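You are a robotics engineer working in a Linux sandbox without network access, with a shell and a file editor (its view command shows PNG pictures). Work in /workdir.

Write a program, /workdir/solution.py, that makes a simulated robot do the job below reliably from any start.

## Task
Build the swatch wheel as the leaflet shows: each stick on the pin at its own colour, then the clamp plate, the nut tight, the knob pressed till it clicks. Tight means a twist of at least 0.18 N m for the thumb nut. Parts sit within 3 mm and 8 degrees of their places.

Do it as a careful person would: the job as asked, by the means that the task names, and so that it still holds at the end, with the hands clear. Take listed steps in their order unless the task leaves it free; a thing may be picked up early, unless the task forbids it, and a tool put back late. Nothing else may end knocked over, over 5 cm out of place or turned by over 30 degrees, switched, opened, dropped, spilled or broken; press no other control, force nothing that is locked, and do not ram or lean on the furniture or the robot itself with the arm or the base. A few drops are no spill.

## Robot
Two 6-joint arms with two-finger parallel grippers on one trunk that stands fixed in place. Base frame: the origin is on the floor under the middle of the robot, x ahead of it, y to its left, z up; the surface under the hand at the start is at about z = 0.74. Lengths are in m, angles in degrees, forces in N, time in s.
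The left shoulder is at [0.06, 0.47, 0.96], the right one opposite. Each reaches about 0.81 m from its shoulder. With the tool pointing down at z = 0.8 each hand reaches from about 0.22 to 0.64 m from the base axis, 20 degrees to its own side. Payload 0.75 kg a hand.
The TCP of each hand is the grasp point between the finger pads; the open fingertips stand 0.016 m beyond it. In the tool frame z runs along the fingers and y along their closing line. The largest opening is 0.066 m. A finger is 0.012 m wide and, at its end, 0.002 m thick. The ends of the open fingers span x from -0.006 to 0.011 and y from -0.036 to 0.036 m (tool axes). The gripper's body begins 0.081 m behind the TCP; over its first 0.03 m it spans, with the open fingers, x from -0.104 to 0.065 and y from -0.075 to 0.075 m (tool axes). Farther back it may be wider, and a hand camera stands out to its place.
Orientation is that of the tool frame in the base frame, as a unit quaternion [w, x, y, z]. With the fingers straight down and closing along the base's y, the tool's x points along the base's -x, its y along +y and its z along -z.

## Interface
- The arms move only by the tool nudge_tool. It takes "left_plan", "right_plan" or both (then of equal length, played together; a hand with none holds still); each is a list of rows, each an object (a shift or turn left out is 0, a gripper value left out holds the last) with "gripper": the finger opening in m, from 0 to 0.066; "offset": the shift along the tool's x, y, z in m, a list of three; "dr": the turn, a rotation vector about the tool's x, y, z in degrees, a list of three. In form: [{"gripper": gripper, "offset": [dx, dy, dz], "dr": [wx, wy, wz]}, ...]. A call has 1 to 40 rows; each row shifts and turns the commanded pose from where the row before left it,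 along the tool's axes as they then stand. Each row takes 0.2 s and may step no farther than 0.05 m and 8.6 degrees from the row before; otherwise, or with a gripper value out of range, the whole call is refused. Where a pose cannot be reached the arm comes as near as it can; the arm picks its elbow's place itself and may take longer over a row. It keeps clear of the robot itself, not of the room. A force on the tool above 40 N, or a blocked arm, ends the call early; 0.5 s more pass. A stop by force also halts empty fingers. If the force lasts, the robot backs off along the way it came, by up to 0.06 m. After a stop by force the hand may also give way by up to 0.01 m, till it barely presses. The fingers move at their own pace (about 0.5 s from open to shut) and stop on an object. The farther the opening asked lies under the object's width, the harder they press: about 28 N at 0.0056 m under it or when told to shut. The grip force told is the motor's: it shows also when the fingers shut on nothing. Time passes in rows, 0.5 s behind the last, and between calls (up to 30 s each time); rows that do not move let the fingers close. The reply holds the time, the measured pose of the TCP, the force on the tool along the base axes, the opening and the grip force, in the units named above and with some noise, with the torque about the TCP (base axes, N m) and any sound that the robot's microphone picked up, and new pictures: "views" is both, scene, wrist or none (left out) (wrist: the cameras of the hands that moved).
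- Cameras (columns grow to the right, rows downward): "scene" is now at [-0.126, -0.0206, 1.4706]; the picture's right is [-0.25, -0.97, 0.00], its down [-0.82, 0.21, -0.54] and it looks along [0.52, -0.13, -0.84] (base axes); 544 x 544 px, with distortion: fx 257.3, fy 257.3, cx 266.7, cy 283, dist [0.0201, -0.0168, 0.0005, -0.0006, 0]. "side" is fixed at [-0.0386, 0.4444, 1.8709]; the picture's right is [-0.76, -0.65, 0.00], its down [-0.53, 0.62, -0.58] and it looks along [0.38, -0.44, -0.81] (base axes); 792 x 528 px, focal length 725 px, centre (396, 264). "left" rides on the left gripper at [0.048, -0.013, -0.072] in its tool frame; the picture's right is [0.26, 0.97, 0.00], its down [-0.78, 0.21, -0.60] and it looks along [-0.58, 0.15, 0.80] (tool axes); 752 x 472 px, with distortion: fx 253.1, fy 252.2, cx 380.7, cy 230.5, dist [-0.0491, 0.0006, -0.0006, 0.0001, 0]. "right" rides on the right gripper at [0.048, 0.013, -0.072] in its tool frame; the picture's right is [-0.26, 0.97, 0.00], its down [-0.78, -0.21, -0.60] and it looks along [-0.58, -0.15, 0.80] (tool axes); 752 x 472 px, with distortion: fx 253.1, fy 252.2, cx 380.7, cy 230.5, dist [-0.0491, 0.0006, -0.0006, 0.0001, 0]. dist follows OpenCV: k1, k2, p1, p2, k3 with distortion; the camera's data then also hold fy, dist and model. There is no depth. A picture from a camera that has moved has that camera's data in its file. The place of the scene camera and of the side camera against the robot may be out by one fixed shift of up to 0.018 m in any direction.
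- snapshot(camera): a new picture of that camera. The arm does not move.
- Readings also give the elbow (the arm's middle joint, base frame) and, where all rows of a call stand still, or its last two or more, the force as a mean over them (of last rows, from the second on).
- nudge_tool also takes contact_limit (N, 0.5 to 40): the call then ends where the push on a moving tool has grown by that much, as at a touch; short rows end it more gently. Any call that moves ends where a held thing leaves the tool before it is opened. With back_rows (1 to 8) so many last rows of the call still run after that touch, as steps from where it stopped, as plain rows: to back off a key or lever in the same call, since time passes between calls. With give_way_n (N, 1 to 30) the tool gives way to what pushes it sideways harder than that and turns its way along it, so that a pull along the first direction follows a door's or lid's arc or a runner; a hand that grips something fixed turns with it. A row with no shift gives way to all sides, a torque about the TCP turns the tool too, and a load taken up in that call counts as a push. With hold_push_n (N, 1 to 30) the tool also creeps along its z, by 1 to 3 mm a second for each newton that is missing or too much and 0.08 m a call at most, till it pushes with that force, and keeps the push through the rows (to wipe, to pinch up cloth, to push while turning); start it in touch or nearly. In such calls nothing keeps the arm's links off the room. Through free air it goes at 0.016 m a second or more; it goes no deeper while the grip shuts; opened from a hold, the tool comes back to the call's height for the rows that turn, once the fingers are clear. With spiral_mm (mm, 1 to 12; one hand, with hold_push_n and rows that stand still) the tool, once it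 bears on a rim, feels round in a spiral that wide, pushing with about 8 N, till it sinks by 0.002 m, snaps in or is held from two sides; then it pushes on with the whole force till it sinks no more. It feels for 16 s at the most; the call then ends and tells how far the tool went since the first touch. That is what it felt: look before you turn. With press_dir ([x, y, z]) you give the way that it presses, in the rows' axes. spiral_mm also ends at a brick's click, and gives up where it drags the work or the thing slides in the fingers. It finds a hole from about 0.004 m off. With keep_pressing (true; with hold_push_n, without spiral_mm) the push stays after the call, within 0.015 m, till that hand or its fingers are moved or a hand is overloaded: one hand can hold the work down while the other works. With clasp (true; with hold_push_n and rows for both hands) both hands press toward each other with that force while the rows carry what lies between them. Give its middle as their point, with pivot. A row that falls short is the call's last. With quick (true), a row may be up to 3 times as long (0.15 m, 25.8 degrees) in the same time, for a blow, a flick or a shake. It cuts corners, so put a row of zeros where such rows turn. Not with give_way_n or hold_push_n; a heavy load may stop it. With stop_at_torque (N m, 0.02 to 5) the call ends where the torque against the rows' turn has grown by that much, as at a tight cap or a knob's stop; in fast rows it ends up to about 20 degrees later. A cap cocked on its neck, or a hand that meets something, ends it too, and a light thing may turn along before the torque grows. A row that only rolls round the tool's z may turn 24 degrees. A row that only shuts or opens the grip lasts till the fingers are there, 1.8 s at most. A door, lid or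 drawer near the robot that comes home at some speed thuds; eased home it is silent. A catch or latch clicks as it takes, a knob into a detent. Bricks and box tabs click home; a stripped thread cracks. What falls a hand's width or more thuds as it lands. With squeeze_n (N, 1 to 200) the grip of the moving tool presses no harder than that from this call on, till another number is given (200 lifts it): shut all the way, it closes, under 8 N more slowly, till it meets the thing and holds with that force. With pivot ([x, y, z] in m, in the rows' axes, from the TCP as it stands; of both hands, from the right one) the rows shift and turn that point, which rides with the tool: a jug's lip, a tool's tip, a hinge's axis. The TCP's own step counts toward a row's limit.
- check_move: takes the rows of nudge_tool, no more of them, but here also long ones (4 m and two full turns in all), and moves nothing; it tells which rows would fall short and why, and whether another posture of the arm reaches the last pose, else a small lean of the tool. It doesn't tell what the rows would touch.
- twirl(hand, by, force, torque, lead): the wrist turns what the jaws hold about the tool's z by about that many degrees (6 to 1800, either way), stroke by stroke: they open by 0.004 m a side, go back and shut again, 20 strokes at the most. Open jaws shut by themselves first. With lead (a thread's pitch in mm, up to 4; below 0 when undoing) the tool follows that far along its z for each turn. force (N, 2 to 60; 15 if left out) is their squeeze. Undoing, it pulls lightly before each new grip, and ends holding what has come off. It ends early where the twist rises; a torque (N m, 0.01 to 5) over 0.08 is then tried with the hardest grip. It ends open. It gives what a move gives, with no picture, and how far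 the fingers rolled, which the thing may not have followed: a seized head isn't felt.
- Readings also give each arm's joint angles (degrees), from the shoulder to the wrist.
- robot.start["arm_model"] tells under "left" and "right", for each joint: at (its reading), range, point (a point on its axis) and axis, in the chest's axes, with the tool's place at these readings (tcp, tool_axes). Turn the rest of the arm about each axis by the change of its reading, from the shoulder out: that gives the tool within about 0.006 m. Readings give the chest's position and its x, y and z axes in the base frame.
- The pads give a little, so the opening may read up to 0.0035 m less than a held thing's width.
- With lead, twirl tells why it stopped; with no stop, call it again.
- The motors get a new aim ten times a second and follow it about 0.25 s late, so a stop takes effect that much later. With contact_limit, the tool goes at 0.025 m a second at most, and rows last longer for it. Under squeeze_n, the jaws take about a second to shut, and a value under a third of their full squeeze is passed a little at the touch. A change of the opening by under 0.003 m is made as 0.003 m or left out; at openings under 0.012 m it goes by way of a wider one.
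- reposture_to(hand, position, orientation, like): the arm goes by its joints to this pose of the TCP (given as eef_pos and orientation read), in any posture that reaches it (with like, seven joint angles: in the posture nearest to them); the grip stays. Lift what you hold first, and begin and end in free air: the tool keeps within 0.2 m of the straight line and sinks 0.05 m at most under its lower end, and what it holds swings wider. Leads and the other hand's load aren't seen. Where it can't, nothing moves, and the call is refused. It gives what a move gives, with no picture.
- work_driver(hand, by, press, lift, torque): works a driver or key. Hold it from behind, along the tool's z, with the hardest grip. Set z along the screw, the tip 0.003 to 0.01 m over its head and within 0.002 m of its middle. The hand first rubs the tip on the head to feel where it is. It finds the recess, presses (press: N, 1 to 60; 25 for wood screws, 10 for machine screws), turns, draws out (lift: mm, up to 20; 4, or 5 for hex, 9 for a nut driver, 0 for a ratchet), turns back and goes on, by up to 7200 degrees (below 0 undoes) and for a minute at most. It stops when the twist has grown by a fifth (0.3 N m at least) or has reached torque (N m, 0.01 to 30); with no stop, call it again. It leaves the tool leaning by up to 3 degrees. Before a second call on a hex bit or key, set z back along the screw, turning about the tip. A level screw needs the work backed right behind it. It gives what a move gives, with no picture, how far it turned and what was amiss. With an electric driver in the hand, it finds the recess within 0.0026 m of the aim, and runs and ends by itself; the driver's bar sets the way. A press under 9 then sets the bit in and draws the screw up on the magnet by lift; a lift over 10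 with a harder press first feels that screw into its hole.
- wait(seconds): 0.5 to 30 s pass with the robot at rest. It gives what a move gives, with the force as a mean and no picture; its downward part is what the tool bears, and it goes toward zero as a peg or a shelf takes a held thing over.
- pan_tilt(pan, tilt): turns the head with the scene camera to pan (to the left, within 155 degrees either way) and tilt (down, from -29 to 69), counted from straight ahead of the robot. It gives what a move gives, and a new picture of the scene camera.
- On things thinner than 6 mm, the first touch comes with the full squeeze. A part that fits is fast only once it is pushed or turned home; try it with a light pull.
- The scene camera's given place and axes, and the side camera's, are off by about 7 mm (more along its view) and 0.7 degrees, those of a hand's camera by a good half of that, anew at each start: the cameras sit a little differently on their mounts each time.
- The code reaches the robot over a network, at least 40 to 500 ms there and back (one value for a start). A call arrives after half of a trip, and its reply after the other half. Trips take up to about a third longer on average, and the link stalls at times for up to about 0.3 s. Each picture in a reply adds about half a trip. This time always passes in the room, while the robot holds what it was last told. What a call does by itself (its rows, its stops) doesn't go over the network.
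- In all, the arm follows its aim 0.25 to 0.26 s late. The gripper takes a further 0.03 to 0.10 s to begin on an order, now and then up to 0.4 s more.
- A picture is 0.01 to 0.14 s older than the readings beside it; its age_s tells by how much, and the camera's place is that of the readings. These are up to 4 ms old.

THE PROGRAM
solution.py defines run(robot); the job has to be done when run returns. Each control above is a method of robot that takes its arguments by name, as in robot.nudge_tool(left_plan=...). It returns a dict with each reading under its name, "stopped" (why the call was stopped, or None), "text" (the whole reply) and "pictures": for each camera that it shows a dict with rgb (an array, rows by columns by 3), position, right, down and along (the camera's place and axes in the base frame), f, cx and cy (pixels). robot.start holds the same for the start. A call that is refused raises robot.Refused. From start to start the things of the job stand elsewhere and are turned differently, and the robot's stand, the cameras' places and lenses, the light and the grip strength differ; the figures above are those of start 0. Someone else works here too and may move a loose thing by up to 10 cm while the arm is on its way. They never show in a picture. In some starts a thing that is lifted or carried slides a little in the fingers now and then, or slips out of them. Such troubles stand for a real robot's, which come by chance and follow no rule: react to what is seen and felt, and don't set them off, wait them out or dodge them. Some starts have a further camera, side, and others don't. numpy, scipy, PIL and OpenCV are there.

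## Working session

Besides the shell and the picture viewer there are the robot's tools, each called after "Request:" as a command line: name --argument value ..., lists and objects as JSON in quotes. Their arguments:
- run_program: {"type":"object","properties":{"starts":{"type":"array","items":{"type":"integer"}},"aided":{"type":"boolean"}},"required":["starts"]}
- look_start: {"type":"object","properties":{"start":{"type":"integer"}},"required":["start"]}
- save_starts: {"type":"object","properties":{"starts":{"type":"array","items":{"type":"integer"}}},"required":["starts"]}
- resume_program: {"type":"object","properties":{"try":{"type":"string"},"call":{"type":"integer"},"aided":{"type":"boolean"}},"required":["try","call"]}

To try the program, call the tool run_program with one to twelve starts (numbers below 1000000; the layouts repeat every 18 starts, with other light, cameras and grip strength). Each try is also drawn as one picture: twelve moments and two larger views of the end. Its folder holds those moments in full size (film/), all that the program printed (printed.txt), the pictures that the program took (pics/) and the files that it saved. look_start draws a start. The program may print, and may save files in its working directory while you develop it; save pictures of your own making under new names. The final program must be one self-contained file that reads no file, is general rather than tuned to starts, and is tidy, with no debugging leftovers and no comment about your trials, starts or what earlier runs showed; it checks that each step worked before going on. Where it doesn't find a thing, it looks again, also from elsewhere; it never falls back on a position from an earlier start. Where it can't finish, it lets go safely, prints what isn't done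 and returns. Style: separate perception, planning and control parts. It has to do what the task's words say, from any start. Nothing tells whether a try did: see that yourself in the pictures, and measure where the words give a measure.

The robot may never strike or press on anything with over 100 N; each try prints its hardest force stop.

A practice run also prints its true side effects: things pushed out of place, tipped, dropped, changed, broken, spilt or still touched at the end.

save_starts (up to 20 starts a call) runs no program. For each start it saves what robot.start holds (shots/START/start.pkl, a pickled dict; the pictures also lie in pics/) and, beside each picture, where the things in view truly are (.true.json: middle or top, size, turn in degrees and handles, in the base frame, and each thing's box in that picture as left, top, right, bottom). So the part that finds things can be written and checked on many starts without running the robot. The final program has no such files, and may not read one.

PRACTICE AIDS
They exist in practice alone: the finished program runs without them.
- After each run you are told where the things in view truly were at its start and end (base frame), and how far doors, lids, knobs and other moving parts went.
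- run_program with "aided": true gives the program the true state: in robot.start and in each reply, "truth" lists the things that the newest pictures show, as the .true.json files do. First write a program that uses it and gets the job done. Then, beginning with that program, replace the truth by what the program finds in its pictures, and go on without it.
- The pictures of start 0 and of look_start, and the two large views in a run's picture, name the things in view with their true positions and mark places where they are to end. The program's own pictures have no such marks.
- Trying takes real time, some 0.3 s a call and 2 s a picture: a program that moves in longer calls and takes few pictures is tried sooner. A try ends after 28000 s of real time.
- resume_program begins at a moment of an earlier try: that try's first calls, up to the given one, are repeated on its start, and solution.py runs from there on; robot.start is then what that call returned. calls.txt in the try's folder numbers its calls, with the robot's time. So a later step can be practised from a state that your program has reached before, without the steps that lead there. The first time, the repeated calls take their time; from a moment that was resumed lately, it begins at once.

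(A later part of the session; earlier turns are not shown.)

```bash
cd /workdir && cat src/d_kinematics.py
```

```text
# ======================================================================================
# Planning: what an arm can reach, and how
# ======================================================================================

class Kinematics:
    """Waist, shoulder, elbow, forearm roll, wrist pitch and wrist roll of one arm."""

    JOINTS = [0, 1, 3, 4, 5, 6]

    def __init__(self, start, side):
        model = start["arm_model"][side]
        chest = pose(np.array(start["chest axes"]).T, start["chest position"])
        self.home = np.array(model["at"])[self.JOINTS]
        self.range = np.array(model["range"])[self.JOINTS]
        self.points = apply(chest, model["point"])[self.JOINTS]
        self.axes = unit(np.array(model["axis"])[self.JOINTS] @ chest[:3, :3].T)
        self.tool = chest @ pose(Rotation.from_matrix(np.array(model["tool_axes"]).T).as_matrix(), model["tcp"])
        self.shoulder = self.points[1]

    def _chain(self, q):
        rotations = Rotation.from_rotvec(self.axes * (q - self.home)[:, None], degrees=True).as_matrix()
        t, axes, points = np.eye(4), [], []
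        for axis, point, rotation in zip(self.axes, self.points, rotations):
            axes.append(t[:3, :3] @ axis)
            points.append(apply(t, point))
            t = t @ pose(rotation, point - rotation @ point)
        t = t @ self.tool
        return t, np.hstack([np.cross(axes, t[:3, 3] - np.array(points)), axes]).T

    def forward(self, q):
        return self._chain(q)[0]

    def solve(self, target, seed):
        """The joint angles nearest to seed that give the pose, or None."""
        q = np.array(seed, float)
        for _ in range(30):
            t, jacobian = self._chain(q)
            move, rotation = difference(target, t)
            error = np.r_[move, np.radians(rotation)]
            if np.abs(error).max() < 1e-6:
                return q
            step = np.degrees(np.linalg.solve(jacobian.T @ jacobian + 1e-6 * np.eye(6), jacobian.T @ error))
            q += step * min(1.0, 25.0 / np.abs(step).max())
        return None

    def posture(self, target):
        """The elbow-up posture for a pose, or None."""
        waist = self.bearing(target[:3, 3] - 0.2 * target[:3, 2]) - self.bearing(self.points[5])
        seed = np.array([self.home[0] + waist * np.sign(self.axes[0, 2]), 35.0, 75.0, 0.0, 70.0, 0.0])
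        seed[5] = rotvec(inverse(self.forward(seed)) @ target)[2] * np.sign(self.axes[5] @ self.tool[:3, 2])
        q = self.solve(target, seed)
        if q is not None:
            q[5] = wrap(q[5])
        return q

    def bearing(self, point):
        return heading(point - self.shoulder)

    def room(self, target):
        """How far the posture for a pose stays inside the joints' useful ranges; the wrist's roll needs least."""
        q = self.posture(target)
        if q is None:
            return -90.0
        low = np.maximum(self.range[:, 0], [-175, -30, 27, -75, 16, -175])
        high = np.minimum(self.range[:, 1], [175, 70, 135, 75, 126, 175])
        return float((np.minimum(q - low, high - q) * [1, 1, 1, 1, 1, 4]).min())


def fingers_down(position, yaw):
    """A tool pose with its x axis, the camera's side, toward yaw."""
    return flat(position, yaw) @ turn(x=180)


def leaning(t, toward, lean):
    """The pose tipped about its origin, so that the fingertips swing toward a heading."""
    return displaced(t, 0, polar(lean, toward - 90))


TRAVEL_HEIGHT = TABLE + 0.135
HOVER = 0.04
BENCH = 0.31            # at this x the wheel is clear of the robot and the boards, and both hands reach it upright
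STICK_GRIP = 23 * MM    # from a stick's hole to where it is held
PAD = shift(-4 * MM, 0, -16 * MM)       # from the middle of the fingertips' ends to the TCP


def headroom(arm, t):
    return min(arm.room(t), arm.room(raised(t, HOVER)))


def roomiest(arm, candidates, enough=7.0):
    """The first pose that leaves the joints enough room, there and above it; else the roomiest, or None."""
    best, most = None, 0.0
    for t in candidates:
        room = headroom(arm, t)
        if room >= enough:
            return t
        if room > most:
            best, most = t, room
    return best


def overhead(arm, t):
    """The pose lifted to the travel height, and drawn in as far as that needs."""
    lifted = raised(t, max(TRAVEL_HEIGHT - t[2, 3], 0))
    inward = polar(-1, arm.kin.bearing(t[:3, 3]))
    drawn = [displaced(lifted, inward * distance) for distance in (0, 0.015, 0.03, 0.05)]
    return max(drawn, key=lambda t: min(round(arm.room(t) / 3), 5))


def parking(arm):
    return fingers_down([0.35, 0.46 * arm.sign, TRAVEL_HEIGHT + 0.02], 180)


def viewpoint(arm, spot, distance, swivel=0.0):
    """A tool pose from which the camera sees a spot clear of the fingers."""
    bearing = arm.kin.bearing(spot)
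    sight = arm.mount[:3, 3] + distance * unit(np.array([-0.2, 0.05 * arm.sign, 1.0]))
    poses = (leaning(fingers_down(spot, bearing + 180 + swivel), bearing, lean) @ shift(*-sight)
             for lean in (0, 8, 16, 24, 32, 40, -10, -20))
    return roomiest(arm, (raised(t, max(TRAVEL_HEIGHT - t[2, 3], 0)) for t in poses), 5)


def search_spots(near):
    """Places all over the table's reachable part, the nearest first."""
    spots = [np.array([x, y, BOARD]) for x in (0.26, 0.38, 0.5, 0.61) for y in np.arange(-0.5, 0.51, 0.2)]
    return sorted(spots, key=lambda spot: norm(spot - near))


def supply_spots(part):
    """Where the search for a part begins: the sticks are laid out in front of the round parts."""
    return [np.array([0.485 if isinstance(part, Stick) else 0.6, y, BOARD + 4 * MM]) for y in (-0.24, -0.4, 0.18, 0.34)]


def stick_grip(stick, lean=0.0, twist=0.0):
    """Across the shaft, with the camera over the hole and the fingertips a little under the underside."""
    tips = stick @ shift(STICK_GRIP, 0, (5 * np.sin(np.radians(lean)) - 6) * MM)
    return tips @ turn(z=twist) @ turn(y=180 + lean) @ PAD


def round_grip(part, place, toward, lean, swivel=0.0):
    """From above with the part's axis through the TCP, the fingertips swung toward a heading."""
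    middle = place + UP * (part.grip_floor + 7 * MM)
    depth = 16 * MM - (4.5 * MM - 9 * MM * np.sin(np.radians(lean))) / np.cos(np.radians(lean))
    return leaning(fingers_down(middle, toward + 180 + swivel), toward, lean) @ shift(z=-depth)


def grip_for(arm, part, t):
    """How an arm takes a part that lies at a pose, or None if it cannot."""
    if isinstance(part, Stick):
        stick = flat(t[:3, 3], heading(t[:3, 0])) if tilt_of(t) < 6 else t
        return roomiest(arm, (stick_grip(stick, lean, twist)
                              for lean in range(0, 25, 3) for twist in (0, 3, -3, 6, -6, 8, -8)))
    return roomiest(arm, (round_grip(part, t[:3, 3], arm.kin.bearing(t[:3, 3]), lean) for lean in range(0, 40, 3)))


def expected_hold(part, grip, t):
    """A part's pose in the tool frame once the closing fingers have lined it up."""
    hold = inverse(grip) @ t
    if isinstance(part, Stick):
        along = hold[:3, 0]
        hold = pose(rot([0, np.degrees(np.arctan2(-along[2], along[0])), 0]), hold[:3, 3])
    hold[1, 3] = 0.0
    return hold


def drag_goal(wheel, place):
    """From between the boards the wheel is first drawn nearly straight back."""
    back, aside = wheel[0, 3] - place[0], place[1] - wheel[1, 3]
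    return np.array([place[0], wheel[1, 3] + (np.clip(aside, -back / 4, back / 4) if back > 0.06 else aside), wheel[2, 3]])


def post_grip(arm, wheel, goal):
    """Across the post so that a finger pushes it toward the goal, as nearly as the reach allows."""
    middle = wheel[:3, 3] + UP * 0.027
    bearing = arm.kin.bearing(middle)
    aside = (heading(goal - middle) - bearing) % 180 - 90
    return roomiest(arm, (leaning(fingers_down(middle, toward + 180), toward, lean) @ shift(-3.5 * MM)
                          for toward in bearing + aside * np.array([1, 0.75, 0.5, 0]) for lean in range(0, 45, 4)), 5)


def drag_route(arm, move):
    """Tool poses along a level line, as far as they can be reached."""
    route = []
    for share in np.linspace(0, 1, int(norm(move) / 0.012) + 2)[1:]:
        t = displaced(arm.pose, move * share * [1, 1, 0])
        if arm.room(t) < 2 and len(route) > 2:
            break
        route.append(t)
    return route


def upright_holds(arm, place, hold):
    """Tool poses that hold a part upright at a place, the handiest first."""
    yaw = arm.kin.bearing(place) + 180 - heading(inverse(hold)[:3, 0])
    return [flat(place, yaw + swivel) @ inverse(hold) for swivel in (0, 25, -25, 50, -50, 80, -80, 110, -110)]


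def threading_pose(arm, wheel, part, hold):
    """The tool pose that holds a part on the tip of its pin or post, or None.

    Where the reach is short, a stick is held with its nail raised, or a little aside.
    """
    if not isinstance(part, Stick):
        return roomiest(arm, upright_holds(arm, wheel[:3, 3] + UP * POST_HEIGHT, hold))
    tip = wheel @ seat(part.name) @ shift(z=PIN_HEIGHT)
    return roomiest(arm, (tip @ turn(z=twist) @ turn(y=-pitch) @ inverse(hold)
                          for pitch in (0, 3, 6, 9) for twist in (0, 2, -2, 4, -4)))


def room_for(tasks, wheel):
    """The least room that the arms have for threading parts onto the wheel; a task is an arm, a part and its hold."""
    poses = ((arm, threading_pose(arm, wheel, part, hold)) for arm, part, hold in tasks)
    return min(-1.0 if t is None else headroom(arm, t) for arm, t in poses)


def bench_place(tasks, wheel):
    """A place for the wheel, other than where it stands, that suits the tasks."""
    places = [flat([BENCH, y * MM, wheel[2, 3]], heading(wheel[:3, 0])) for y in (0, 10, -10, 25, -25, 55, -55)]
    places = [place for place in places if norm((place - wheel)[:2, 3]) > 0.01]
    return max(places, key=lambda place: min(room_for(tasks, place), 7))[:3, 3]
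```

```bash
cd /workdir && cat src/e_arm.py
```

```text
# ======================================================================================
# Control: one arm with its hand and camera
# ======================================================================================

class Mishap(Exception):
    """A step went wrong in a way that another attempt may mend."""


class Refusal(Mishap):
    """The robot did not take a call, and nothing moved."""


class Arm:
    """Moves are given as true tool poses.

    The joints stick within a dead band, so each command leads its goal by what the joints
    trail in that direction. The readings are turned against the truth by a few degrees;
    that skew is measured from what the camera sees.
    """

    TRAIL = np.array([[-0.1, -2.6, -0.7, -0.2, -0.2, -0.25], [0.1, -0.45, 0.0, 0.25, 0.15, 0.25]])
    DRIFT = np.array([0.15, 0.9, 0.4, 0.3, 0.3, 0.3])
    RUN_UP = np.array([0.6, 0.9, 1.3, 0.9, -1.6, 1.2])

    def __init__(self, robot, side):
        self.robot, self.side, self.sign = robot, side, 1 if side == "left" else -1
        self.held, self.hold = None, None
        self.kin = Kinematics(robot.start, side)
        self.skew, self.skew_doubt = np.zeros(3), 5.0
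        self.gain, self.trail = 1.0, self.TRAIL.copy()
        self._read(robot.start)
        self.aim = self.reading
        self.mount = inverse(self.reading) @ camera_pose(robot.start["pictures"][side])

    # ---- Readings

    def _read(self, reply):
        self.reading = quaternion_pose(reply[self.side + "_eef_pos"], reply[self.side + "_orientation"])
        angles = np.array(reply[self.side + "_joint angles"])[self.kin.JOINTS]
        q = self.kin.solve(self.reading, angles)
        self.q = q if q is not None and np.abs(q - angles).max() < 3 else angles
        self.gap = reply[self.side + "_finger_gap"]
        self.squeeze = reply[self.side + "_grasp_force"]

    def _skew_at(self, position):
        return rot([0, 0, self.kin.bearing(position)]) @ self.skew

    @property
    def pose(self):
        return displaced(self.reading, 0, self._skew_at(self.reading[:3, 3]))

    def as_read(self, t):
        return displaced(t, 0, -self._skew_at(t[:3, 3]))

    def level_by(self, fit):
        """Corrects the skew by a thing that is known to stand level, and gives that thing's pose anew."""
        in_tool = inverse(self.pose) @ fit.pose
        self.skew += rot([0, 0, -self.kin.bearing(self.reading[:3, 3])]) @ rotvec(righting(fit.pose[:3, 2]))
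        if fit.count >= 200:
            self.skew_doubt = 0.15
        t = self.pose @ in_tool
        return flat(t[:3, 3], heading(t[:3, 0]))

    def room(self, t):
        return self.kin.room(self.as_read(t))

    def call(self, name, **arguments):
        try:
            reply = getattr(self.robot, name)(**arguments)
        except self.robot.Refused as refusal:
            raise Refusal(f"{name} was refused: {refusal}") from None
        if self.side + "_eef_pos" in reply:
            self._read(reply)
        if reply["stopped"] or "out of reach" in reply["text"]:
            self.aim = self.reading
        return reply

    def picture(self):
        return self.call("snapshot", camera=self.side)["pictures"][self.side]

    def look(self):
        t = self.pose
        view = View(self.picture(), t @ self.mount, self.gain)
        return view.behind(*(apply(t, solid) for solid in finger_solids(self.gap)))

    def as_now(self, view):
        """The latest view, placed by the skew as it has been corrected since."""
        return view.placed(self.pose @ self.mount)

    # ---- Moves

    def _joints_for(self, t):
        q = self.kin.posture(self.as_read(t))
        if q is None or (q < self.kin.range[:, 0]).any() or (q > self.kin.range[:, 1]).any():
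            raise Mishap("a place is out of reach")
        return q

    def _line(self, start, end, step):
        """Postures that take the tool straight from one posture to another."""
        a, b = self.kin.forward(start), self.kin.forward(end)
        rolled = self.kin.forward(np.r_[end[:5], start[5]])
        swing = abs(end[5] - start[5]) + norm(difference(rolled, a)[1])
        count = int(np.ceil(max(norm(b[:3, 3] - a[:3, 3]) / step, swing / 8.0, 1)))
        path = []
        for share in np.arange(1, count) / count:
            q = start + share * (end - start)
            straight = self.kin.solve(pose(self.kin.forward(q)[:3, :3], a[:3, 3] + share * (b - a)[:3, 3]), q)
            path.append(q if straight is None else straight)
        return path + [end]

    def _rows(self, commands):
        rows = []
        for command in commands:
            move, rotation = difference(command, self.aim)
            count = int(np.ceil(max(norm(move) / 0.049, norm(rotation) / 8.5, 1)))
            for _ in range(count):
                before, self.aim = self.aim, displaced(self.aim, move / count, rotation / count)
                step = inverse(before) @ self.aim
                rows.append({"offset": step[:3, 3].tolist(), "dr": rotvec(step).tolist()})
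        return rows

    def send(self, rows, **options):
        for first in range(0, len(rows), 40):
            reply = self.call("nudge_tool", **{self.side + "_plan": rows[first:first + 40]}, **options)
            if reply["stopped"]:
                raise Mishap(reply["stopped"])
        return reply

    def _drive(self, path, gap=None):
        """Runs through postures; where a joint turns about, its slack is taken up first."""
        q, commands = self.q, []
        commanded = self.kin.solve(self.aim, q)
        lead = self.trail.mean(0) if commanded is None else commanded - q
        for goal in path:
            step = goal - q
            needed = np.where(np.abs(step) > 0.03, np.where(step > 0, self.trail[1], self.trail[0]), lead)
            if not commands and np.abs(needed - lead).max() > 0.5:
                commands.append(q + lead + 0.85 * (needed - lead))
            q, lead = goal, needed
            commands.append(q + lead)
        limits = self.kin.range + [0.05, -0.05]
        rows = self._rows([self.kin.forward(np.clip(c, limits[:, 0], limits[:, 1])) for c in commands])
        if gap is not None:
            rows[0]["gripper"] = gap
        return self.send(rows + [{}])

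    def _path(self, targets, step):
        path = [self.q]
        for target in targets:
            path += self._line(path[-1], self._joints_for(target), step)
        return path[1:]

    def move(self, *targets, step=0.04, gap=None):
        """Goes straight from target to target."""
        return self._drive(self._path(targets, step), gap)

    def nudge(self, move, step=0.004, **options):
        """Shifts the command as it stands, so that the joints stay loaded as they are."""
        count = int(np.ceil(norm(move) / step))
        return self.send(self._rows([displaced(self.aim, move * k / count) for k in range(1, count + 1)]) + [{}],
                         **options)

    def lower(self, target, point=(0, 0, 0), push=5 * MM):
        """Comes down the last of the way in steps, and tells how far short it stayed; push limits the pressing."""
        allowed = self.miss(target, point)[2] + push
        for share in (0.7, 1.0, 1.0):
            height = self.miss(target, point)[2]
            step = min(max(share * height, height - 3 * MM), allowed)
            if height < MM or step < 0.5 * MM:
                break
            self.nudge(-UP * step)
            allowed -= step
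        return self.miss(target, point)[2]

    def rise(self, height):
        self.move(raised(self.pose, height), step=0.015)

    def fly(self, target):
        """Goes up to the travel height, and over to above the target."""
        move, rotation = difference(target, self.pose)
        if norm(move[:2]) < 0.025 and norm(rotation) < 12 and self.pose[2, 3] > target[2, 3] - 0.01:
            return
        if self.pose[2, 3] < TRAVEL_HEIGHT - 0.01:
            self.move(raised(self.pose, min(0.03, TRAVEL_HEIGHT - self.pose[2, 3])), overhead(self, self.pose))
        try:
            self.swing(overhead(self, target))
        except Refusal:
            self.move(overhead(self, target))

    def swing(self, target):
        """Goes by the joints through free air; this also makes the commanded pose known exactly."""
        q = self._joints_for(target)
        command = self.kin.forward(q + self.trail[(q > self.q).astype(int), np.arange(6)])
        x, y, z, w = Rotation.from_matrix(command[:3, :3]).as_quat()
        reply = self.call("reposture_to", hand=self.side, position=command[:3, 3].tolist(), orientation=[w, x, y, z],
                          like=np.insert(q, 2, 0.0).tolist())
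        if reply["stopped"]:
            raise Mishap(reply["stopped"])
        self.aim = command

    def arrive(self, target, via=(), gap=None, step=0.04):
        """Comes to a pose with each joint from its own fixed side, which makes the end repeatable."""
        goal = self._joints_for(target)
        start = goal - self.RUN_UP
        start[5] = np.clip(start[5], *self.kin.range[5])
        path = self._path(via, step)
        path += self._line(path[-1] if path else self.q, start - 0.2 * self.RUN_UP * [1, 1, 1, 1, 1, 0], step)
        self._drive(path + [start, start + 0.4 * self.RUN_UP, start + 0.75 * self.RUN_UP, goal], gap)
        used = (self.RUN_UP > 0).astype(int), np.arange(6)
        change = self.trail[used] - self.TRAIL[used] + 0.3 * np.clip(goal - self.q, -0.6, 0.6)
        self.trail[used] = self.TRAIL[used] + np.clip(change, -self.DRIFT, self.DRIFT)

    def miss(self, target, point=(0, 0, 0)):
        """How far a point of the tool is from where it would be at the target."""
        return apply(self.pose, point) - apply(target, point)

    def settle(self, target, within, point=(0, 0, 0), tries=5, **options):
        """Arrives again and again, till a point of the tool is that near its place sideways."""
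        for _ in range(tries):
            self.arrive(target, **options)
            options = {}
            miss = self.miss(target, point)
            if norm(miss[:2]) < within and abs(miss[2]) < within + MM:
                break

    # ---- Fingers

    def open(self, gap):
        self.held = None
        for _ in range(4):
            self.send([{"gripper": gap}])
            if abs(self.gap - gap) < 2 * MM:
                return
        raise Mishap("the fingers do not open")

    def close(self):
        self.send([{"gripper": 0.0}], squeeze_n=200)
        for _ in range(3):
            if self.squeeze < 10:
                self.send([{}])

    def ease_grip(self):
        self.send([{}], squeeze_n=5)

    def grips(self, width):
        return -4.5 * MM < self.gap - width < 2.5 * MM and self.squeeze > 10
```

```bash
cd /workdir && cat src/f_bench.py
```

```text
# ======================================================================================
# Control: finding, taking and moving things
# ======================================================================================

STICKS = [Stick(colour) for colour in COLOURS]
PLATE, NUT, KNOB = Plate(), Nut(), Knob()
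PARTS = STICKS + [PLATE, NUT, KNOB]


class Bench:
    """Both arms, and what is known of the things on the table. One arm works while the other is parked."""

    def __init__(self, robot):
        self.robot = robot
        self.arms = [Arm(robot, side) for side in ("left", "right")]
        self.working = None
        self.wheel = flat([0.56, 0.0, HUB_HEIGHT])
        self.wheel_known = False
        self.fitted = []        # the names of the parts on the wheel
        self.lying = {}         # the poses of the loose parts, as last seen
        self.hints = {}         # where to begin the search for a part that has gone astray

    def other(self, arm):
        return self.arms[1 - self.arms.index(arm)]

    def nearer_arm(self, point):
        return min(self.arms, key=lambda arm: norm(point - arm.kin.shoulder))

    def travel(self, arm, target):
        if target is None:
            raise Mishap("a place is out of reach")
        if self.working is self.other(arm):
            self.working.fly(parking(self.working))
        self.working = arm
        arm.fly(target)

    def calibrate(self):
        """Measures each camera's place on its hand and the colour of its light, over the bare table."""
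        for arm in sorted(self.arms, key=lambda arm: -arm.sign * arm.pose[1, 3]):
            nominal, mounts = arm.mount, [true_mount(self.robot.start["pictures"][arm.side], arm.mount, arm.gap)]
            arm.open(WIDE_OPEN)
            for y, yaw in ((0.33, 90), (0.4, 120), (0.3, 60)):
                arm.swing(fingers_down([0.33, y * arm.sign, 0.86], yaw * arm.sign))
                picture = arm.picture()
                mounts.append(true_mount(picture, nominal, arm.gap))
                if mounts[-1] is not None:
                    break
            arm.mount = ([nominal] + [mount for mount in mounts if mount is not None])[-1]
            arm.gain = white_balance(picture, arm.pose @ arm.mount)
            arm.fly(parking(arm))

    # ---- The wheel

    def sight_wheel(self, arm, view):
        """Brings the wheel's pose up to date from a view; tells whether it was seen."""
        if arm.held:
            view = view.behind(*arm.held.solids(arm.pose @ arm.hold))
        fit = find_wheel(view, self.wheel, self.fitted, arm.skew_doubt, self.wheel_known)
        self.wheel_known = fit is not None
        if self.wheel_known:
            self.wheel = arm.level_by(fit)
        return self.wheel_known

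    def locate_wheel(self, arm=None):
        """Looks at the wheel with an arm's camera, and searches for it if it is not where it was."""
        for index, spot in enumerate([self.wheel[:3, 3]] + search_spots(self.wheel[:3, 3])):
            spot = np.r_[spot[:2], self.wheel[2, 3]]
            looker = arm if arm and index == 0 else self.nearer_arm(spot)
            target = viewpoint(looker, spot, 0.21)
            if target is not None:
                self.travel(looker, target)
                self.wheel = flat(spot, heading(self.wheel[:3, 0]))
                if self.sight_wheel(looker, looker.look()):
                    return
        raise Mishap("the wheel is nowhere to be seen")

    def see_wheel(self, arm, view=None):
        """Looks at the wheel from where the arm stands, and else from elsewhere; tells whether it had stayed put."""
        before = self.wheel
        if not self.sight_wheel(arm, view or arm.look()):
            self.locate_wheel(arm)
            return False
        move, rotation = difference(self.wheel, before)
        return norm(move[:2]) < 0.012 and abs(rotation[2]) < 8

    def move_wheel(self, goal):
        """Draws the wheel by its post toward a place; slowly if it carries anything."""
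        first = self.nearer_arm(self.wheel[:3, 3])
        arms = [arm for arm in (first, self.other(first))
                if not arm.held and post_grip(arm, self.wheel, goal) is not None]
        if not arms:
            raise Mishap("the wheel stands out of reach")
        arm = arms[0]
        grip = post_grip(arm, self.wheel, goal)
        self.travel(arm, grip)
        arm.move(raised(grip, HOVER + 0.005), gap=0.05)
        if not self.see_wheel(arm) or (grip := post_grip(arm, self.wheel, goal)) is None:
            return
        arm.move(raised(grip, HOVER), gap=0.03)
        arm.move(grip, step=0.015)
        arm.close()
        if arm.grips(2 * POST_RADIUS):
            start, wheel, route = arm.pose, self.wheel, drag_route(arm, goal - self.wheel[:3, 3])
            try:
                arm.move(*route, step=0.004 if self.fitted else 0.013)
                arm.nudge(-0.6 * arm.miss(route[-1]) * [1, 1, 0])
            finally:
                self.wheel, self.wheel_known = displaced(wheel, arm.miss(start) * [1, 1, 0]), False
        arm.open(0.03)
        arm.rise(HOVER + 0.005)
        arm.open(WIDE_OPEN)
        self.see_wheel(arm)

    def present_wheel(self, tasks):
        """Sees to it that the wheel stands clear, and where the arms have room for the tasks."""
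        for moves in range(9):
            if not self.wheel_known:
                self.locate_wheel()
            enough = 4 if moves < 6 and not self.fitted else 0
            clear = self.fitted or -0.012 < self.wheel[0, 3] - BENCH < 0.04
            if clear and room_for(tasks, self.wheel) > enough:
                return
            self.move_wheel(drag_goal(self.wheel, bench_place(tasks, self.wheel)))
        raise Mishap("the wheel cannot be brought within reach")

    # ---- Loose parts

    def is_loose(self, part, t):
        """False for what is drawn on the leaflet behind the work, or is one of the sticks on their pins."""
        seats = [self.wheel @ seat(name) for name in self.fitted if name in COLOURS and isinstance(part, Stick)]
        taken = any(norm(s[:2, 3] - t[:2, 3]) < 0.012 and norm(difference(s, t)[1]) < 15 for s in seats)
        return not taken and t[0, 3] < 0.69 and TABLE - 0.015 < t[2, 3] < HUB_HEIGHT + 0.04

    def sight(self, part, view, near, span):
        """Notes where a loose part lies if a view shows it; tells whether it does."""
        levels = [near[2]] + ([HUB_HEIGHT + 3 * MM] if norm((near - self.wheel[:3, 3])[:2]) < span + 0.06 else [])
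        for level in levels:
            fit = part.find(view, np.r_[near[:2], level], span)
            if fit and self.is_loose(part, fit.pose):
                self.lying[part] = fit.pose
                return True
        return False

    def locate(self, part):
        """Looks from place after place till the part is found, and notes other parts on the way."""
        first = [self.hints[part]] if part in self.hints else supply_spots(part)
        for swivel in (0, 70):
            for spot in first + search_spots(np.mean(first, 0)):
                if part in self.lying:
                    return
                arm = self.nearer_arm(spot)
                target = viewpoint(arm, spot, 0.22, swivel * arm.sign)
                if target is None:
                    continue
                self.travel(arm, target)
                view = arm.look()
                for sought in PARTS:
                    wanted = sought not in self.lying and sought.name not in self.fitted
                    if wanted and not any(arm.held is sought for arm in self.arms):
                        self.sight(sought, view, spot, 0.15)
        if part not in self.lying:
            raise Mishap(f"the {part.name} is nowhere to be seen")

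    def forget(self, part, place):
        self.lying.pop(part, None)
        self.hints[part] = np.r_[place[:2], BOARD]

    def taker(self, part):
        """The arm that is to take a part."""
        self.locate(part)
        first = self.nearer_arm(self.lying[part][:3, 3])
        for arm in (first, self.other(first)):
            if grip_for(arm, part, self.lying[part]) is not None:
                return arm
        self.forget(part, self.lying[part][:3, 3])
        raise Mishap(f"the {part.name} lies out of reach")

    def approach(self, arm, part):
        """Hovers over a part till it is seen where the hand expects it, and gives the grip."""
        for _ in range(4):
            place = self.lying[part][:3, 3]
            grip = grip_for(arm, part, self.lying[part])
            self.travel(arm, grip)
            arm.arrive(raised(grip, HOVER), gap=WIDE_OPEN)
            view = arm.look()
            if not (self.sight(part, view, place, 0.03) or self.sight(part, view, place, 0.13)):
                break
            anew = grip_for(arm, part, self.lying[part])
            if anew is not None and norm(anew[:3, 3] - grip[:3, 3]) < 0.015 and norm(difference(anew, grip)[1]) < 12:
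                return anew
        self.forget(part, place)
        raise Mishap(f"the {part.name} is not where it was")

    def take(self, arm, part):
        grip = self.approach(arm, part)
        lying = self.lying[part]
        arm.settle(raised(grip, 0.018), 1.6 * MM, tries=3, gap=part.opening)
        arm.lower(grip, push=3 * MM)
        arm.close()
        if not arm.grips(part.width):
            arm.open(part.opening)
            arm.rise(HOVER)
            raise Mishap(f"the fingers missed the {part.name}")
        arm.held, arm.hold = part, expected_hold(part, arm.pose, lying)
        self.forget(part, lying[:3, 3])
        arm.rise(0.03)
        self.check_hold(arm, arm.look())

    def check_hold(self, arm, view):
        """Measures anew how the part sits in the fingers, where it may have slid or tipped."""
        part = arm.held
        if not arm.grips(part.width):
            raise Mishap(f"the {part.name} has slipped out")
        hold = held_pose(view, part, arm.pose, arm.hold)
        if hold is not None:
            arm.hold = hold
        return hold is not None

    def set_down(self, arm):
        """Lays what the hand holds on a free spot of the table, close to its arm."""
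        part = arm.held
        others = np.array([t[:3, 3] for t in self.lying.values()] + [self.wheel[:3, 3]])
        spots = [np.array([x, y * arm.sign, TABLE]) for x, y in ((0.37, 0.27), (0.36, 0.36), (0.28, 0.24))]
        spot = max(spots, key=lambda spot: min(norm((others - spot)[:, :2]).min(), 0.08))
        target = roomiest(arm, upright_holds(arm, spot, arm.hold))
        self.travel(arm, target)
        arm.arrive(raised(target, 0.015))
        arm.lower(raised(target, -4 * MM), push=3 * MM)
        self.lying[part] = arm.pose @ arm.hold
        arm.open(part.opening)
        arm.rise(HOVER)
```

```bash
cd /workdir && cat src/g_job.py && cat dev/e8.py && cat dev/hook.py
```

```text
# ======================================================================================
# The job
# ======================================================================================

class Job(Bench):

    def task(self, part):
        """The arm that is to fit a part, the part, and how it holds it or is going to."""
        for arm in self.arms:
            if arm.held is part:
                return arm, part, arm.hold
        arm = self.taker(part)
        return arm, part, expected_hold(part, grip_for(arm, part, self.lying[part]), self.lying[part])

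    # ---- Threading a part onto its pin or the post

    def bring(self, part):
        """Fetches a part to above the wheel; gives the arm, and the part's pose on its peg's tip in the wheel's frame."""
        arm, _, hold = self.task(part)
        self.present_wheel([(arm, part, hold)])
        if arm.held is not part:
            self.take(arm, part)
        for _ in range(4):
            self.present_wheel([(arm, part, arm.hold)])
            self.travel(arm, threading_pose(arm, self.wheel, part, arm.hold))
            view = arm.look()
            self.check_hold(arm, view)
            if self.see_wheel(arm, view) and (t := threading_pose(arm, self.wheel, part, arm.hold)) is not None:
                return arm, inverse(self.wheel) @ t @ arm.hold
        raise Mishap("the wheel does not stay under the hand")

    def over(self, arm, tip, height):
        return raised(self.wheel @ tip, height) @ inverse(arm.hold)

    def offset(self, arm, tip):
        """Where the held part's hole is seen to be from its peg's tip."""
        view = arm.look()
        self.check_hold(arm, view)
        if not self.see_wheel(arm, view):
            raise Mishap("the wheel has moved")
        return (arm.pose @ arm.hold - self.wheel @ tip)[:3, 3]

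    def thread(self, arm, tip):
        """Brings the hole over its peg and lowers it, again and again till it is seen to be on."""
        clear = 3.5 * MM
        arm.arrive(self.over(arm, tip, clear), via=[self.over(arm, tip, 0.03)])
        self.offset(arm, tip)
        for _ in range(8):
            hole = arm.hold[:3, 3]
            if norm(arm.miss(self.over(arm, tip, clear), hole)[:2]) > 0.7 * MM:
                arm.settle(self.over(arm, tip, clear), 0.7 * MM, hole)
            arm.lower(self.over(arm, tip, -6 * MM), hole)
            offset = self.offset(arm, tip)
            if offset[2] < -3.2 * MM and norm(offset[:2]) < 1.8 * MM:
                return
            arm.rise(max(clear - offset[2], 5 * MM))
            arm.arrive(self.over(arm, tip, clear))
        raise Mishap(f"the {arm.held.name} does not go onto its peg")

    def let_go(self, arm):
        arm.open(arm.held.width + 9 * MM)
        arm.rise(0.035)
        arm.open(WIDE_OPEN)

    # ---- Sticks

    def fit_stick(self, stick):
        arm, tip = self.bring(stick)
        self.thread(arm, tip)
        arm.ease_grip()
        arm.lower(self.over(arm, seat(stick.name), -MM), apply(arm.hold, (STICK_GRIP, 0, 0)), push=2 * MM)
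        self.let_go(arm)
        self.fitted.append(stick.name)
        if not self.inspect_sticks(arm, [stick]):
            raise Mishap(f"the {stick.name} stick is not on its pin")

    def inspect_sticks(self, arm, sticks):
        """Looks from side after side till each stick is seen on its pin; the others count as loose again."""
        for swivel in (None, 0, 90, -90):
            if swivel is not None:
                self.travel(arm, viewpoint(arm, self.wheel[:3, 3], 0.19, swivel))
            view = arm.look()
            if self.sight_wheel(arm, view):
                sticks = [stick for stick in sticks if not stick_is_seated(arm.as_now(view), self.wheel, stick)]
            else:
                self.locate_wheel(arm)
            if not sticks:
                return True
        for stick in sticks:
            self.fitted.remove(stick.name)
            self.forget(stick, self.wheel[:3, 3])
        return False

    def fit_sticks(self):
        self.persist(lambda: self.present_wheel([self.task(stick) for stick in STICKS]))
        for arm in self.arms:
            self.persist(self.locate_wheel, arm)
        for _ in range(4):
            for stick in STICKS:
                if stick.name not in self.fitted:
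                    self.persist(self.fit_stick, stick)
            if self.persist(self.inspect_sticks, self.working, STICKS):
                return
        raise Mishap("the sticks do not stay on their pins")

    # ---- The whole

    def recover(self):
        """After a mishap: notes what has slipped out, and draws the working hand clear."""
        arm = self.working
        if arm is None:
            return
        if arm.held and not arm.grips(arm.held.width):
            self.forget(arm.held, arm.pose[:3, 3])
            arm.held = None
        if not arm.held:
            arm.open(float(np.clip(arm.gap + 8 * MM, 0.02, WIDE_OPEN)))
        if arm.pose[2, 3] < TRAVEL_HEIGHT - 0.02:
            arm.rise(0.03)

    def persist(self, step, *arguments, tries=6):
        for left in reversed(range(tries)):
            try:
                return step(*arguments)
            except Mishap as mishap:
                if not left:
                    raise
                print(f"Trying again: {mishap}")
            with suppress(Mishap):
                self.recover()

    def build(self):
        self.persist(self.calibrate)
        self.persist(self.locate_wheel)
        self.fit_sticks()


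def run(robot):
    job = Job(robot)
    job.build()
    arm, tip = job.bring(PLATE)
    job.thread(arm, tip)
    print("PLATE ON", len(LOG))
    hole = arm.hold[:3, 3]
    for h in (-0.016, -0.026, -0.036, 0.003 - POST_HEIGHT, -POST_HEIGHT - 0.002):
        print("short", arm.lower(job.over(arm, tip, h), hole))
    job.let_go(arm)
    job.fitted.append(PLATE.name)
    view = arm.look()
    job.see_wheel(arm, view)
    print("plate", showfit(PLATE.refit(arm.as_now(view), job.wheel @ shift(z=0.003))))
    arm, tip = job.bring(NUT)
    job.thread(arm, tip)
    print("NUT ON", len(LOG))
    for h in (-0.012, -0.018):
        print("short", arm.lower(job.over(arm, tip, h), arm.hold[:3, 3]))
    job.offset(arm, tip)
    job.let_go(arm)
    arm.look()


# ---- development hooks
import pickle,time
np.set_printoptions(precision=4, suppress=True, linewidth=200)
LOG=[]; TRUTH={}; JOB=[]; DEPTH=[0]
_call=Arm.call
def _logged(self,name,**kw):
    r=_call(self,name,**kw)
    keep={k:v for k,v in r.items() if k!='pictures'}
    for t in r.get('truth',[]): TRUTH[t['name']]=t
    j=JOB[0] if JOB else None
    LOG.append(dict(n=len(LOG)+1,name=name,side=self.side,kw=kw,r=keep,pose=self.pose,reading=self.reading,mount=self.mount,gain=self.gain,gap=self.gap,skew=self.skew.copy(),q=self.q,hold=self.hold,held=self.held and self.held.name,
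        wheel=j and j.wheel,fitted=j and list(j.fitted),state=j and pickle.dumps(_state(j))))
    if name!='snapshot':
        qa=self.kin.solve(self.aim,self.q); h=self.side
        extra=[l for l in r['text'].split('\n') if not l.startswith(('clock','left_','right_','chest','head pan','left joints','right joints','truth'))]
        print('  [%d %.0f] %s %s'%(len(LOG),r['clock'],h[0],name[:6] if name!='nudge_tool' else len(kw.get(h+'_plan',[]))),np.round(self.pose[:3,3]*1e3,1),'e',None if qa is None or name=='reposture_to' else np.round(qa-self.q,1),'q',np.round(self.q).astype(int),'F',r[h+'_force'],'g %.1f %.0f'%(self.gap*1e3,self.squeeze),*extra)
    else: print('  [%d] picture'%len(LOG))
    return r
Arm.call=_logged
def _state(j):
    return dict(arms=[{k:(v.name if k=='held' and v else v) for k,v in vars(a).items() if k not in('robot','kin')} for a in j.arms],working=j.working and j.working.side,seen=j.wheel_known,
        wheel=j.wheel,fitted=j.fitted,lying={p.name:t for p,t in j.lying.items()},hints={p.name:t for p,t in j.hints.items()})
def restore(j,blob):
    s=pickle.loads(blob); P={p.name:p for p in PARTS}; A={a.side:a for a in j.arms}
    for a,d in zip(j.arms,s['arms']): vars(a).update(d); a.held=P.get(a.held)
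    j.working=A.get(s['working']); j.wheel_known=s['seen']; j.wheel=s['wheel']; j.fitted=s['fitted']; j.lying={P[n]:t for n,t in s['lying'].items()}; j.hints={P[n]:t for n,t in s['hints'].items()}
def show(t): return '%s tilt(%.1f %.1f) yaw %.1f'%(np.round(t[:3,3]*1e3,1),*np.degrees(t[:2,2]),heading(t[:3,0]))
def showfit(f): return None if f is None else '%s s%.2f n%d'%(show(f.pose),f.support,f.count)
def _fmt(x):
    if isinstance(x,Fit): return showfit(x)
    if isinstance(x,np.ndarray): return show(x) if x.shape==(4,4) else str(np.round(x*1e3,1))
    return getattr(x,'name',getattr(x,'side',None)) or (str(x) if isinstance(x,(bool,np.bool_,str,float,type(None))) else '')
def _trace(owner,name,entry=False):
    f=owner[name] if isinstance(owner,dict) else getattr(owner,name,None)
    if f is None: return
    def g(*a,**k):
        tag=' '.join(filter(None,[name]+[_fmt(x) for x in a if not isinstance(x,(float,)) and not(isinstance(x,np.ndarray) and x.ndim==2)]))
        if entry: print('#',tag)
        r=f(*a,**k)
        if not entry and (r is not None or name!='find'): print('   ',tag,'->',_fmt(r))
        return r
    if isinstance(owner,dict): owner[name]=g
    else: setattr(owner,name,g)
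for n in('find_wheel','held_pose','stick_is_seated'): _trace(globals(),n)
for c in(Stick,RoundPart): _trace(c,'find')
for n in('offset','height_on_post'): _trace(Job,n)
for n in('fit_stick','move_wheel','locate_wheel','take','thread','inspect_sticks','recover','set_down','fit_plate','fit_nut','fit_knob','tighten','press_knob','slip_on'): _trace(Job,n,True)
_init=Job.__init__
def _jinit(self,robot): _init(self,robot); JOB[:]=[self]
Job.__init__=_jinit
_run=run
def run(robot):
    try: _run(robot)
    finally:
        pickle.dump(LOG,open('log.pkl','wb'))
```

```bash
cd /workdir && cat src/c1_view.py src/c2_wheel.py
```

```text
# ======================================================================================
# Perception: pictures, and the fitting of known outlines to them
# ======================================================================================

def camera_pose(picture):
    axes = np.array([picture["right"], picture["down"], picture["along"]]).T
    return pose(Rotation.from_matrix(axes).as_matrix(), picture["position"])


def hue_and_light(rgb):
    """A colour space in which shade counts for little."""
    root = np.sqrt(np.maximum(rgb, 0) / 255 + 0.02, dtype=np.float32)
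    light = root.mean(-1, keepdims=True)
    return np.concatenate([2 * (root - light), 0.5 * light], -1)


class View:
    """A picture, the place it was taken from, and the outlines of what is known to block the sight."""

    def __init__(self, picture, place, gain=1.0):
        self.rgb = (picture["rgb"] * gain).astype(np.float32)
        self.white, self.hues = self.rgb.min(2), hue_and_light(self.rgb)
        self.place, self.eye = place, place[:3, 3]
        self.focal = np.array([picture["f"], picture.get("fy", picture["f"])])
        self.centre = np.array([picture["cx"], picture["cy"]])
        self.distortion = picture.get("dist", (0, 0, 0, 0, 0))
        self.screens = []

    def _slopes(self, points):
        local = (points - self.eye) @ self.place[:3, :3]
        return np.clip(local[..., :2] / np.maximum(local[..., 2:], 1e-3), -30, 30)

    def _pixels(self, slopes):
        x, y = slopes[..., 0], slopes[..., 1]
        k1, k2, p1, p2, k3 = self.distortion
        r = np.minimum(x * x + y * y, 6.0)
        scale = 1 + r * (k1 + r * (k2 + r * k3))
        bent = [x * scale + 2 * p1 * x * y + p2 * (r + 2 * x * x), y * scale + 2 * p2 * x * y + p1 * (r + 2 * y * y)]
        return np.stack(bent, -1) * self.focal + self.centre

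    def project(self, points):
        return self._pixels(self._slopes(points))

    def placed(self, place):
        view = copy.copy(self)
        view.place, view.eye = place, place[:3, 3]
        return view

    def behind(self, *solids):
        """The same view, less what these convex solids (sets of points) hide."""
        view = copy.copy(self)
        view.screens = list(self.screens)
        for solid in solids:
            corners = cv2.convexHull(self._slopes(solid).astype(np.float32))[:, 0].astype(float)
            normals = unit(np.roll(corners, -1, 0) - corners) @ [[0, -1], [1, 0]]
            view.screens.append((normals, (normals * corners).sum(1)))
        return view

    def sees(self, points, margin=2.0):
        slopes = self._slopes(points)
        pixels = self._pixels(slopes)
        seen = ((pixels > margin) & (pixels < np.array(self.white.shape[::-1]) - 1 - margin)).all(-1)
        for normals, offsets in self.screens:
            seen &= (slopes @ normals.T - offsets).max(-1) > margin / self.focal[0]
        return seen

    @staticmethod
    def sample(image, pixels):
        grid = pixels.reshape(-1, pixels.shape[-2], 2).astype(np.float32)
        values = cv2.remap(image, grid[..., 0], grid[..., 1], cv2.INTER_LINEAR, borderMode=cv2.BORDER_REPLICATE)
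        return values.reshape(pixels.shape[:-1] + image.shape[2:])

    def colours(self, points):
        return self.sample(self.rgb, self.project(points))

    def plan(self, centre, span, step):
        """The level plane through a point as seen from above: its points, their colours, and which are seen."""
        offsets = np.arange(-span, span + step / 2, step)
        points = centre + np.stack(np.broadcast_arrays(offsets[:, None], offsets, 0.0), -1)
        return points, self.colours(points), self.sees(points)

    def find_edges(self, channel, edges, reach, contrast):
        """Looks across each edge for the channel's steepest rise, or steepest change if it has several layers."""
        points, tangents, rises = edges
        pixels = self.project(points)
        along = unit(self.project(points + 1e-4 * tangents) - pixels)
        across = along @ [[0, 1], [-1, 0]]
        across *= np.where((across * (self.project(points + 1e-4 * rises) - pixels)).sum(1) < 0, -1, 1)[:, None]
        steps = np.arange(-reach - 1, reach + 1.01, 0.25)
        lines = pixels[:, None] + steps[:, None] * across[:, None]
        profiles = np.mean([self.sample(channel, lines + k * along[:, None]) for k in (-1, 0, 1)], 0)
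        slopes, steps = profiles[:, 8:] - profiles[:, :-8], steps[4:-4]
        slopes = cv2.blur(norm(slopes) if slopes.ndim == 3 else slopes, (3, 1))
        peaks = (slopes[:, 1:-1] >= slopes[:, :-2]) & (slopes[:, 1:-1] > slopes[:, 2:])
        best = 1 + (slopes[:, 1:-1] * peaks * np.exp(-0.5 * (steps[1:-1] / reach) ** 2)).argmax(1)
        rows = np.arange(len(points))
        before, top, after = (slopes[rows, best + k] for k in (-1, 0, 1))
        offsets = steps[best] + 0.25 * np.clip(0.5 * (before - after) / (before - 2 * top + after - 1e-9), -1, 1)
        return pixels + offsets[:, None] * across, across, peaks[rows, best - 1] & (top > contrast)


def level_edges(points, rises):
    """Edges that run level: their points, their directions, and the directions in which the channel rises."""
    rises = np.broadcast_to(rises, points.shape)
    return np.stack([points, np.cross(rises, UP), rises])


def straight_edge(start, end, rise, count):
    points = np.linspace(start, end, count)
    return np.stack(np.broadcast_arrays(points, unit(points[-1] - points[0]), np.array(rise, float)))


def round_edge(radius, z, outward, angles=np.arange(0, 360, 10)):
    return level_edges(polar(radius, angles, z), polar(outward, angles))


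def joined(edges):
    return np.concatenate(edges, axis=1)


class Fit(NamedTuple):
    pose: np.ndarray
    support: float          # the share of the visible outline that was found
    count: int              # how many points of it were found
    doubt: np.ndarray       # standard deviations of the shift and the turn


def fit_outline(view, channel, contrast, outline, guess, doubt, reaches=(8, 5, 3, 2, 2), prior=None):
    """Moves a thing till its outline lies on the picture's edges.

    outline gives the edges seen from a point in the thing's frame; doubt is how far the
    thing may be from the prior pose, as shifts and turns about its own axes.
    """
    prior, t = guess if prior is None else prior, guess
    nudges = [pose(rot(np.degrees(d[3:])), d[:3]) for d in 1e-5 * np.eye(6)]
    scale = np.r_[doubt[:3], np.radians(doubt[3:])]
    for reach in reaches:
        edges = outline(apply(inverse(t), view.eye))
        edges = edges[:, view.sees(apply(t, edges[0]), reach + 1)]
        if edges.shape[1] < 6:
            return Fit(t, 0.0, 0, np.array(doubt))
        placed = apply(t, edges[0]), edges[1] @ t[:3, :3].T, edges[2] @ t[:3, :3].T
        pixels, across, found = view.find_edges(channel, placed, reach, contrast)

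        def misses(at):
            return ((view.project(apply(at, edges[0])) - pixels) * across).sum(1)

        for _ in range(4):
            miss = misses(t)
            jacobian = np.stack([(misses(t @ nudge) - miss) / 1e-5 for nudge in nudges], 1) * scale
            weights = found / (1 + (4 * miss / reach) ** 2) ** 1.5 / (0.35 * reach) ** 2
            away = inverse(prior) @ t
            away = np.r_[away[:3, 3], np.radians(rotvec(away))] / scale
            normal = jacobian.T @ (jacobian * weights[:, None]) + np.eye(6)
            step = -np.linalg.solve(normal, jacobian.T @ (weights * miss) + away) * scale
            t = t @ pose(rot(np.degrees(step[3:])), step[:3])
    close = found & (np.abs(misses(t)) < 0.9)
    return Fit(t, float(close.mean()), int(close.sum()), np.sqrt(np.diag(np.linalg.inv(normal))) * doubt)


def peaks_of(score, count, radius):
    """Row and column of the highest separate peaks."""
    size = 2 * radius + 1
    rows, columns = np.nonzero((score == cv2.dilate(score, np.ones((size, size)))) & (score > 0))
    order = np.argsort(-score[rows, columns])[:count]
    return list(zip(rows[order], columns[order]))


# ---- The hand's own fingers ----------------------------------------------------------

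def finger_solids(gap):
    """The fingers and their bulky roots as convex solids in the tool frame."""
    near = TIP_NEAR + TIP_THICKNESS
    blade = np.array([TIP_NEAR, near, TIP_FAR, near + 2 * EDGE_NEAR, TIP_FAR + 2.4 * EDGE_FAR,
                      TIP_NEAR + 2.1 * EDGE_NEAR * [1, 0.23, 1]])
    root = np.array([(x, y, z) for x in (-60, 19) for y in (16, 70) for z in (-30, -58)]) * MM
    return [(solid + [0, gap / 2, 0]) * [1, side, 1] for side in (-1, 1) for solid in (blade, root)]


def finger_outline(gap):
    near, edges = TIP_NEAR + TIP_THICKNESS, []
    for start, end, outward, count in ((TIP_NEAR, TIP_FAR, (0, -0.3, 1), 6),
                                       (TIP_FAR, TIP_FAR + EDGE_FAR, (-1, -0.3, 0.5), 12),
                                       (near, near + EDGE_NEAR, (1, 0.3, 0.5), 12)):
        edge = straight_edge(start + 0.1 * (end - start), start + 0.85 * (end - start), outward, count)
        edge[0, :, 1] += gap / 2
        edges += [edge, edge * [1, -1, 1]]
    return joined(edges)


def true_mount(picture, mount, gap):
    """Where the camera really sits in the tool frame, from the look of the fingers; None if they are unclear."""
    view = View(picture, mount)
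    light, edges = view.rgb.max(2), finger_outline(gap)
    grid = np.arange(-12, 12.1, 1.5) * MM
    shifts = np.stack(np.meshgrid(grid, grid, grid), -1).reshape(-1, 1, 3)
    inside, outside = (view.sample(np.log(light + 30), view.project(edges[0] + side * MM * edges[2] + shifts))
                       for side in (-1, 1))
    guess = shift(*shifts[np.minimum(outside - inside, 0.6).mean(1).argmax(), 0])
    fit = fit_outline(view, light, 12, lambda eye: edges, guess, [0.01] * 3 + [0.7] * 3, (5, 4, 3, 2, 2))
    return inverse(fit.pose) @ mount if fit.support > 0.75 else None


def white_balance(picture, place):
    """Gains that make the bare table a standard grey."""
    view = View(picture, place)
    _, colours, seen = view.plan(np.array([0.36, place[1, 3] / 2, TABLE]), 0.12, 0.004)
    colours = colours[seen]
    light = colours.mean(1)
    return np.array([128, 132, 134]) / np.median(colours[light > 0.6 * np.percentile(light, 80)], 0)


# ---- The wheel -----------------------------------------------------------------------

def wheel_outline(eye):
    """The borders of the coloured sectors, and the hub and rim where they cut across them."""
    floor, tops = [], []
    for middle in np.arange(0, 360, 36):
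        arc = middle + np.linspace(-12.5, 12.5, 8)
        for side in (-1, 1):
            angle = middle + side * SECTOR_HALF
            floor.append(level_edges(polar(np.linspace(44, 66, 10) * MM, angle, SECTOR_FLOOR),
                                     polar(side, angle + 90)))
        floor += [round_edge(SECTOR_INNER, SECTOR_FLOOR, -1, arc), round_edge(SECTOR_OUTER, SECTOR_FLOOR, 1, arc)]
        tops += [round_edge(HUB_RADIUS, 0, -1, arc), round_edge(RIM_INNER, 0, 1, arc)]
    floor, tops = joined(floor), joined(tops)

    def sighted(points, z):
        return (points + (eye - points) * ((z - points[:, 2]) / (eye[2] - points[:, 2]))[:, None])[:, :2]

    over, under = norm(sighted(floor[0], 0)), sighted(tops[0], SECTOR_FLOOR)
    off_middle = np.abs((np.degrees(np.arctan2(under[:, 1], under[:, 0])) + 18) % 36 - 18)
    on_colour = (norm(under) > SECTOR_INNER + MM) & (norm(under) < SECTOR_OUTER - MM) & (off_middle < SECTOR_HALF - 1.5)
    return joined([floor[:, (over > HUB_RADIUS + MM) & (over < RIM_INNER - MM)], tops[:, on_colour]])


def wheel_guesses(view, near, span, yaws, count=3):
    """The likeliest poses of the wheel about a place, from its ring of colours."""
    step = 3 * MM
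    cells = int(SECTOR_OUTER / step)
    points, colours, seen = view.plan(near + UP * SECTOR_FLOOR, span + cells * step, step)
    picture = hue_and_light(colours)
    picture = (picture - np.float32([0, 0, 0, 0.3])) * seen[..., None]
    palette = hue_and_light(np.array(list(COLOURS.values())))
    palette -= palette.mean(0)
    x, y = np.mgrid[-cells:cells + 1, -cells:cells + 1] * step
    ring = (np.abs(np.hypot(x, y) - 54 * MM) < 12 * MM)[..., None]
    scores = []
    for yaw in yaws:
        sector = np.round((yaw - np.degrees(np.arctan2(y, x))) / 36).astype(int) % 10
        scores.append(cv2.matchTemplate(picture, palette[sector] * ring, cv2.TM_CCORR))
    scores = np.array(scores)
    return [flat(points[row + cells, column + cells] - UP * SECTOR_FLOOR, yaws[scores[:, row, column].argmax()])
            for row, column in peaks_of(scores.max(0), count, 3)]


def stick_solid(t):
    """A stick's shaft and nail as convex solids."""
    def box(x0, x1, width, height):
        return apply(t, [(x, y, z) for x in (x0, x1) for y in (-width / 2, width / 2) for z in (0, height)])
    return [box(STICK_END, NAIL_START, STICK_WIDTH, STICK_THICKNESS), box(NAIL_START, NAIL_TIP, NAIL_WIDTH, 6 * MM)]


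def drum_solid(t, radius, bottom, top):
    return apply(t, np.vstack([polar(radius, np.arange(0, 360, 20), z) for z in (bottom, top)]))


def wheel_load(t, fitted):
    """What hides parts of the wheel, given the names of the things on it."""
    solids = [stick_solid(t @ seat(name))[0] for name in fitted if name in COLOURS]
    if Plate.name in fitted:
        solids += Plate.solids(t @ shift(z=STICK_THICKNESS)) + [drum_solid(t, NUT_RADIUS, PLATE_HEIGHT, POST_HEIGHT)]
    return solids


def fit_wheel(view, guess, fitted, tilt):
    t, doubt = guess, [0.01, 0.01, 0.015, tilt, tilt, 8]
    for reaches in ((8, 6, 4), (3, 2, 2)):
        fit = fit_outline(view.behind(*wheel_load(t, fitted)), view.white, 25, wheel_outline, t, doubt, reaches, guess)
        t = fit.pose
    return fit


def find_wheel(view, expected, fitted, tilt, known):
    """The wheel at or about a pose, or None; tilt is how far from level it may seem to be."""
    def guesses():
        if known:
            yield expected
        for span, swing in ((0.02, 12), (0.13, 180))[not known:]:
            yaws = heading(expected[:3, 0]) + np.arange(-swing, swing + 1, 4)
            for lift in (0, -8 * MM, 8 * MM):
                yield from wheel_guesses(view, expected[:3, 3] + UP * lift, span, yaws)

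    best = None
    for guess in guesses():
        fit = fit_wheel(view, guess, fitted, tilt)
        plausible = abs(fit.pose[2, 3] - HUB_HEIGHT) < 0.02 and tilt_of(fit.pose) < 12 and fit.count >= 40
        if plausible and fit.support > (best.support + 0.05 if best else 0.6) and sectors_match(view, fit.pose, fitted):
            best = fit
        if best and best.support > (0.7 if guess is expected else 0.8):
            break
    return best


def sectors_match(view, t, fitted):
    """Whether the colours lie as the pose has them; the outline alone also fits a sector further on."""
    clear, palette = view.behind(*wheel_load(t, fitted)), hue_and_light(np.array(list(COLOURS.values())))
    patch = polar(np.linspace(50, 64, 5)[:, None] * MM, np.linspace(-12, 12, 9), SECTOR_FLOOR).reshape(-1, 3)
    misses = np.zeros(10)
    for index in range(10):
        points = apply(t @ turn(z=-36 * index), patch)
        seen = clear.sees(points)
        if seen.sum() >= 5:
            misses += np.roll(norm(palette - np.median(hue_and_light(view.colours(points))[seen], 0)), -index)
    return misses.argmin() == 0
```

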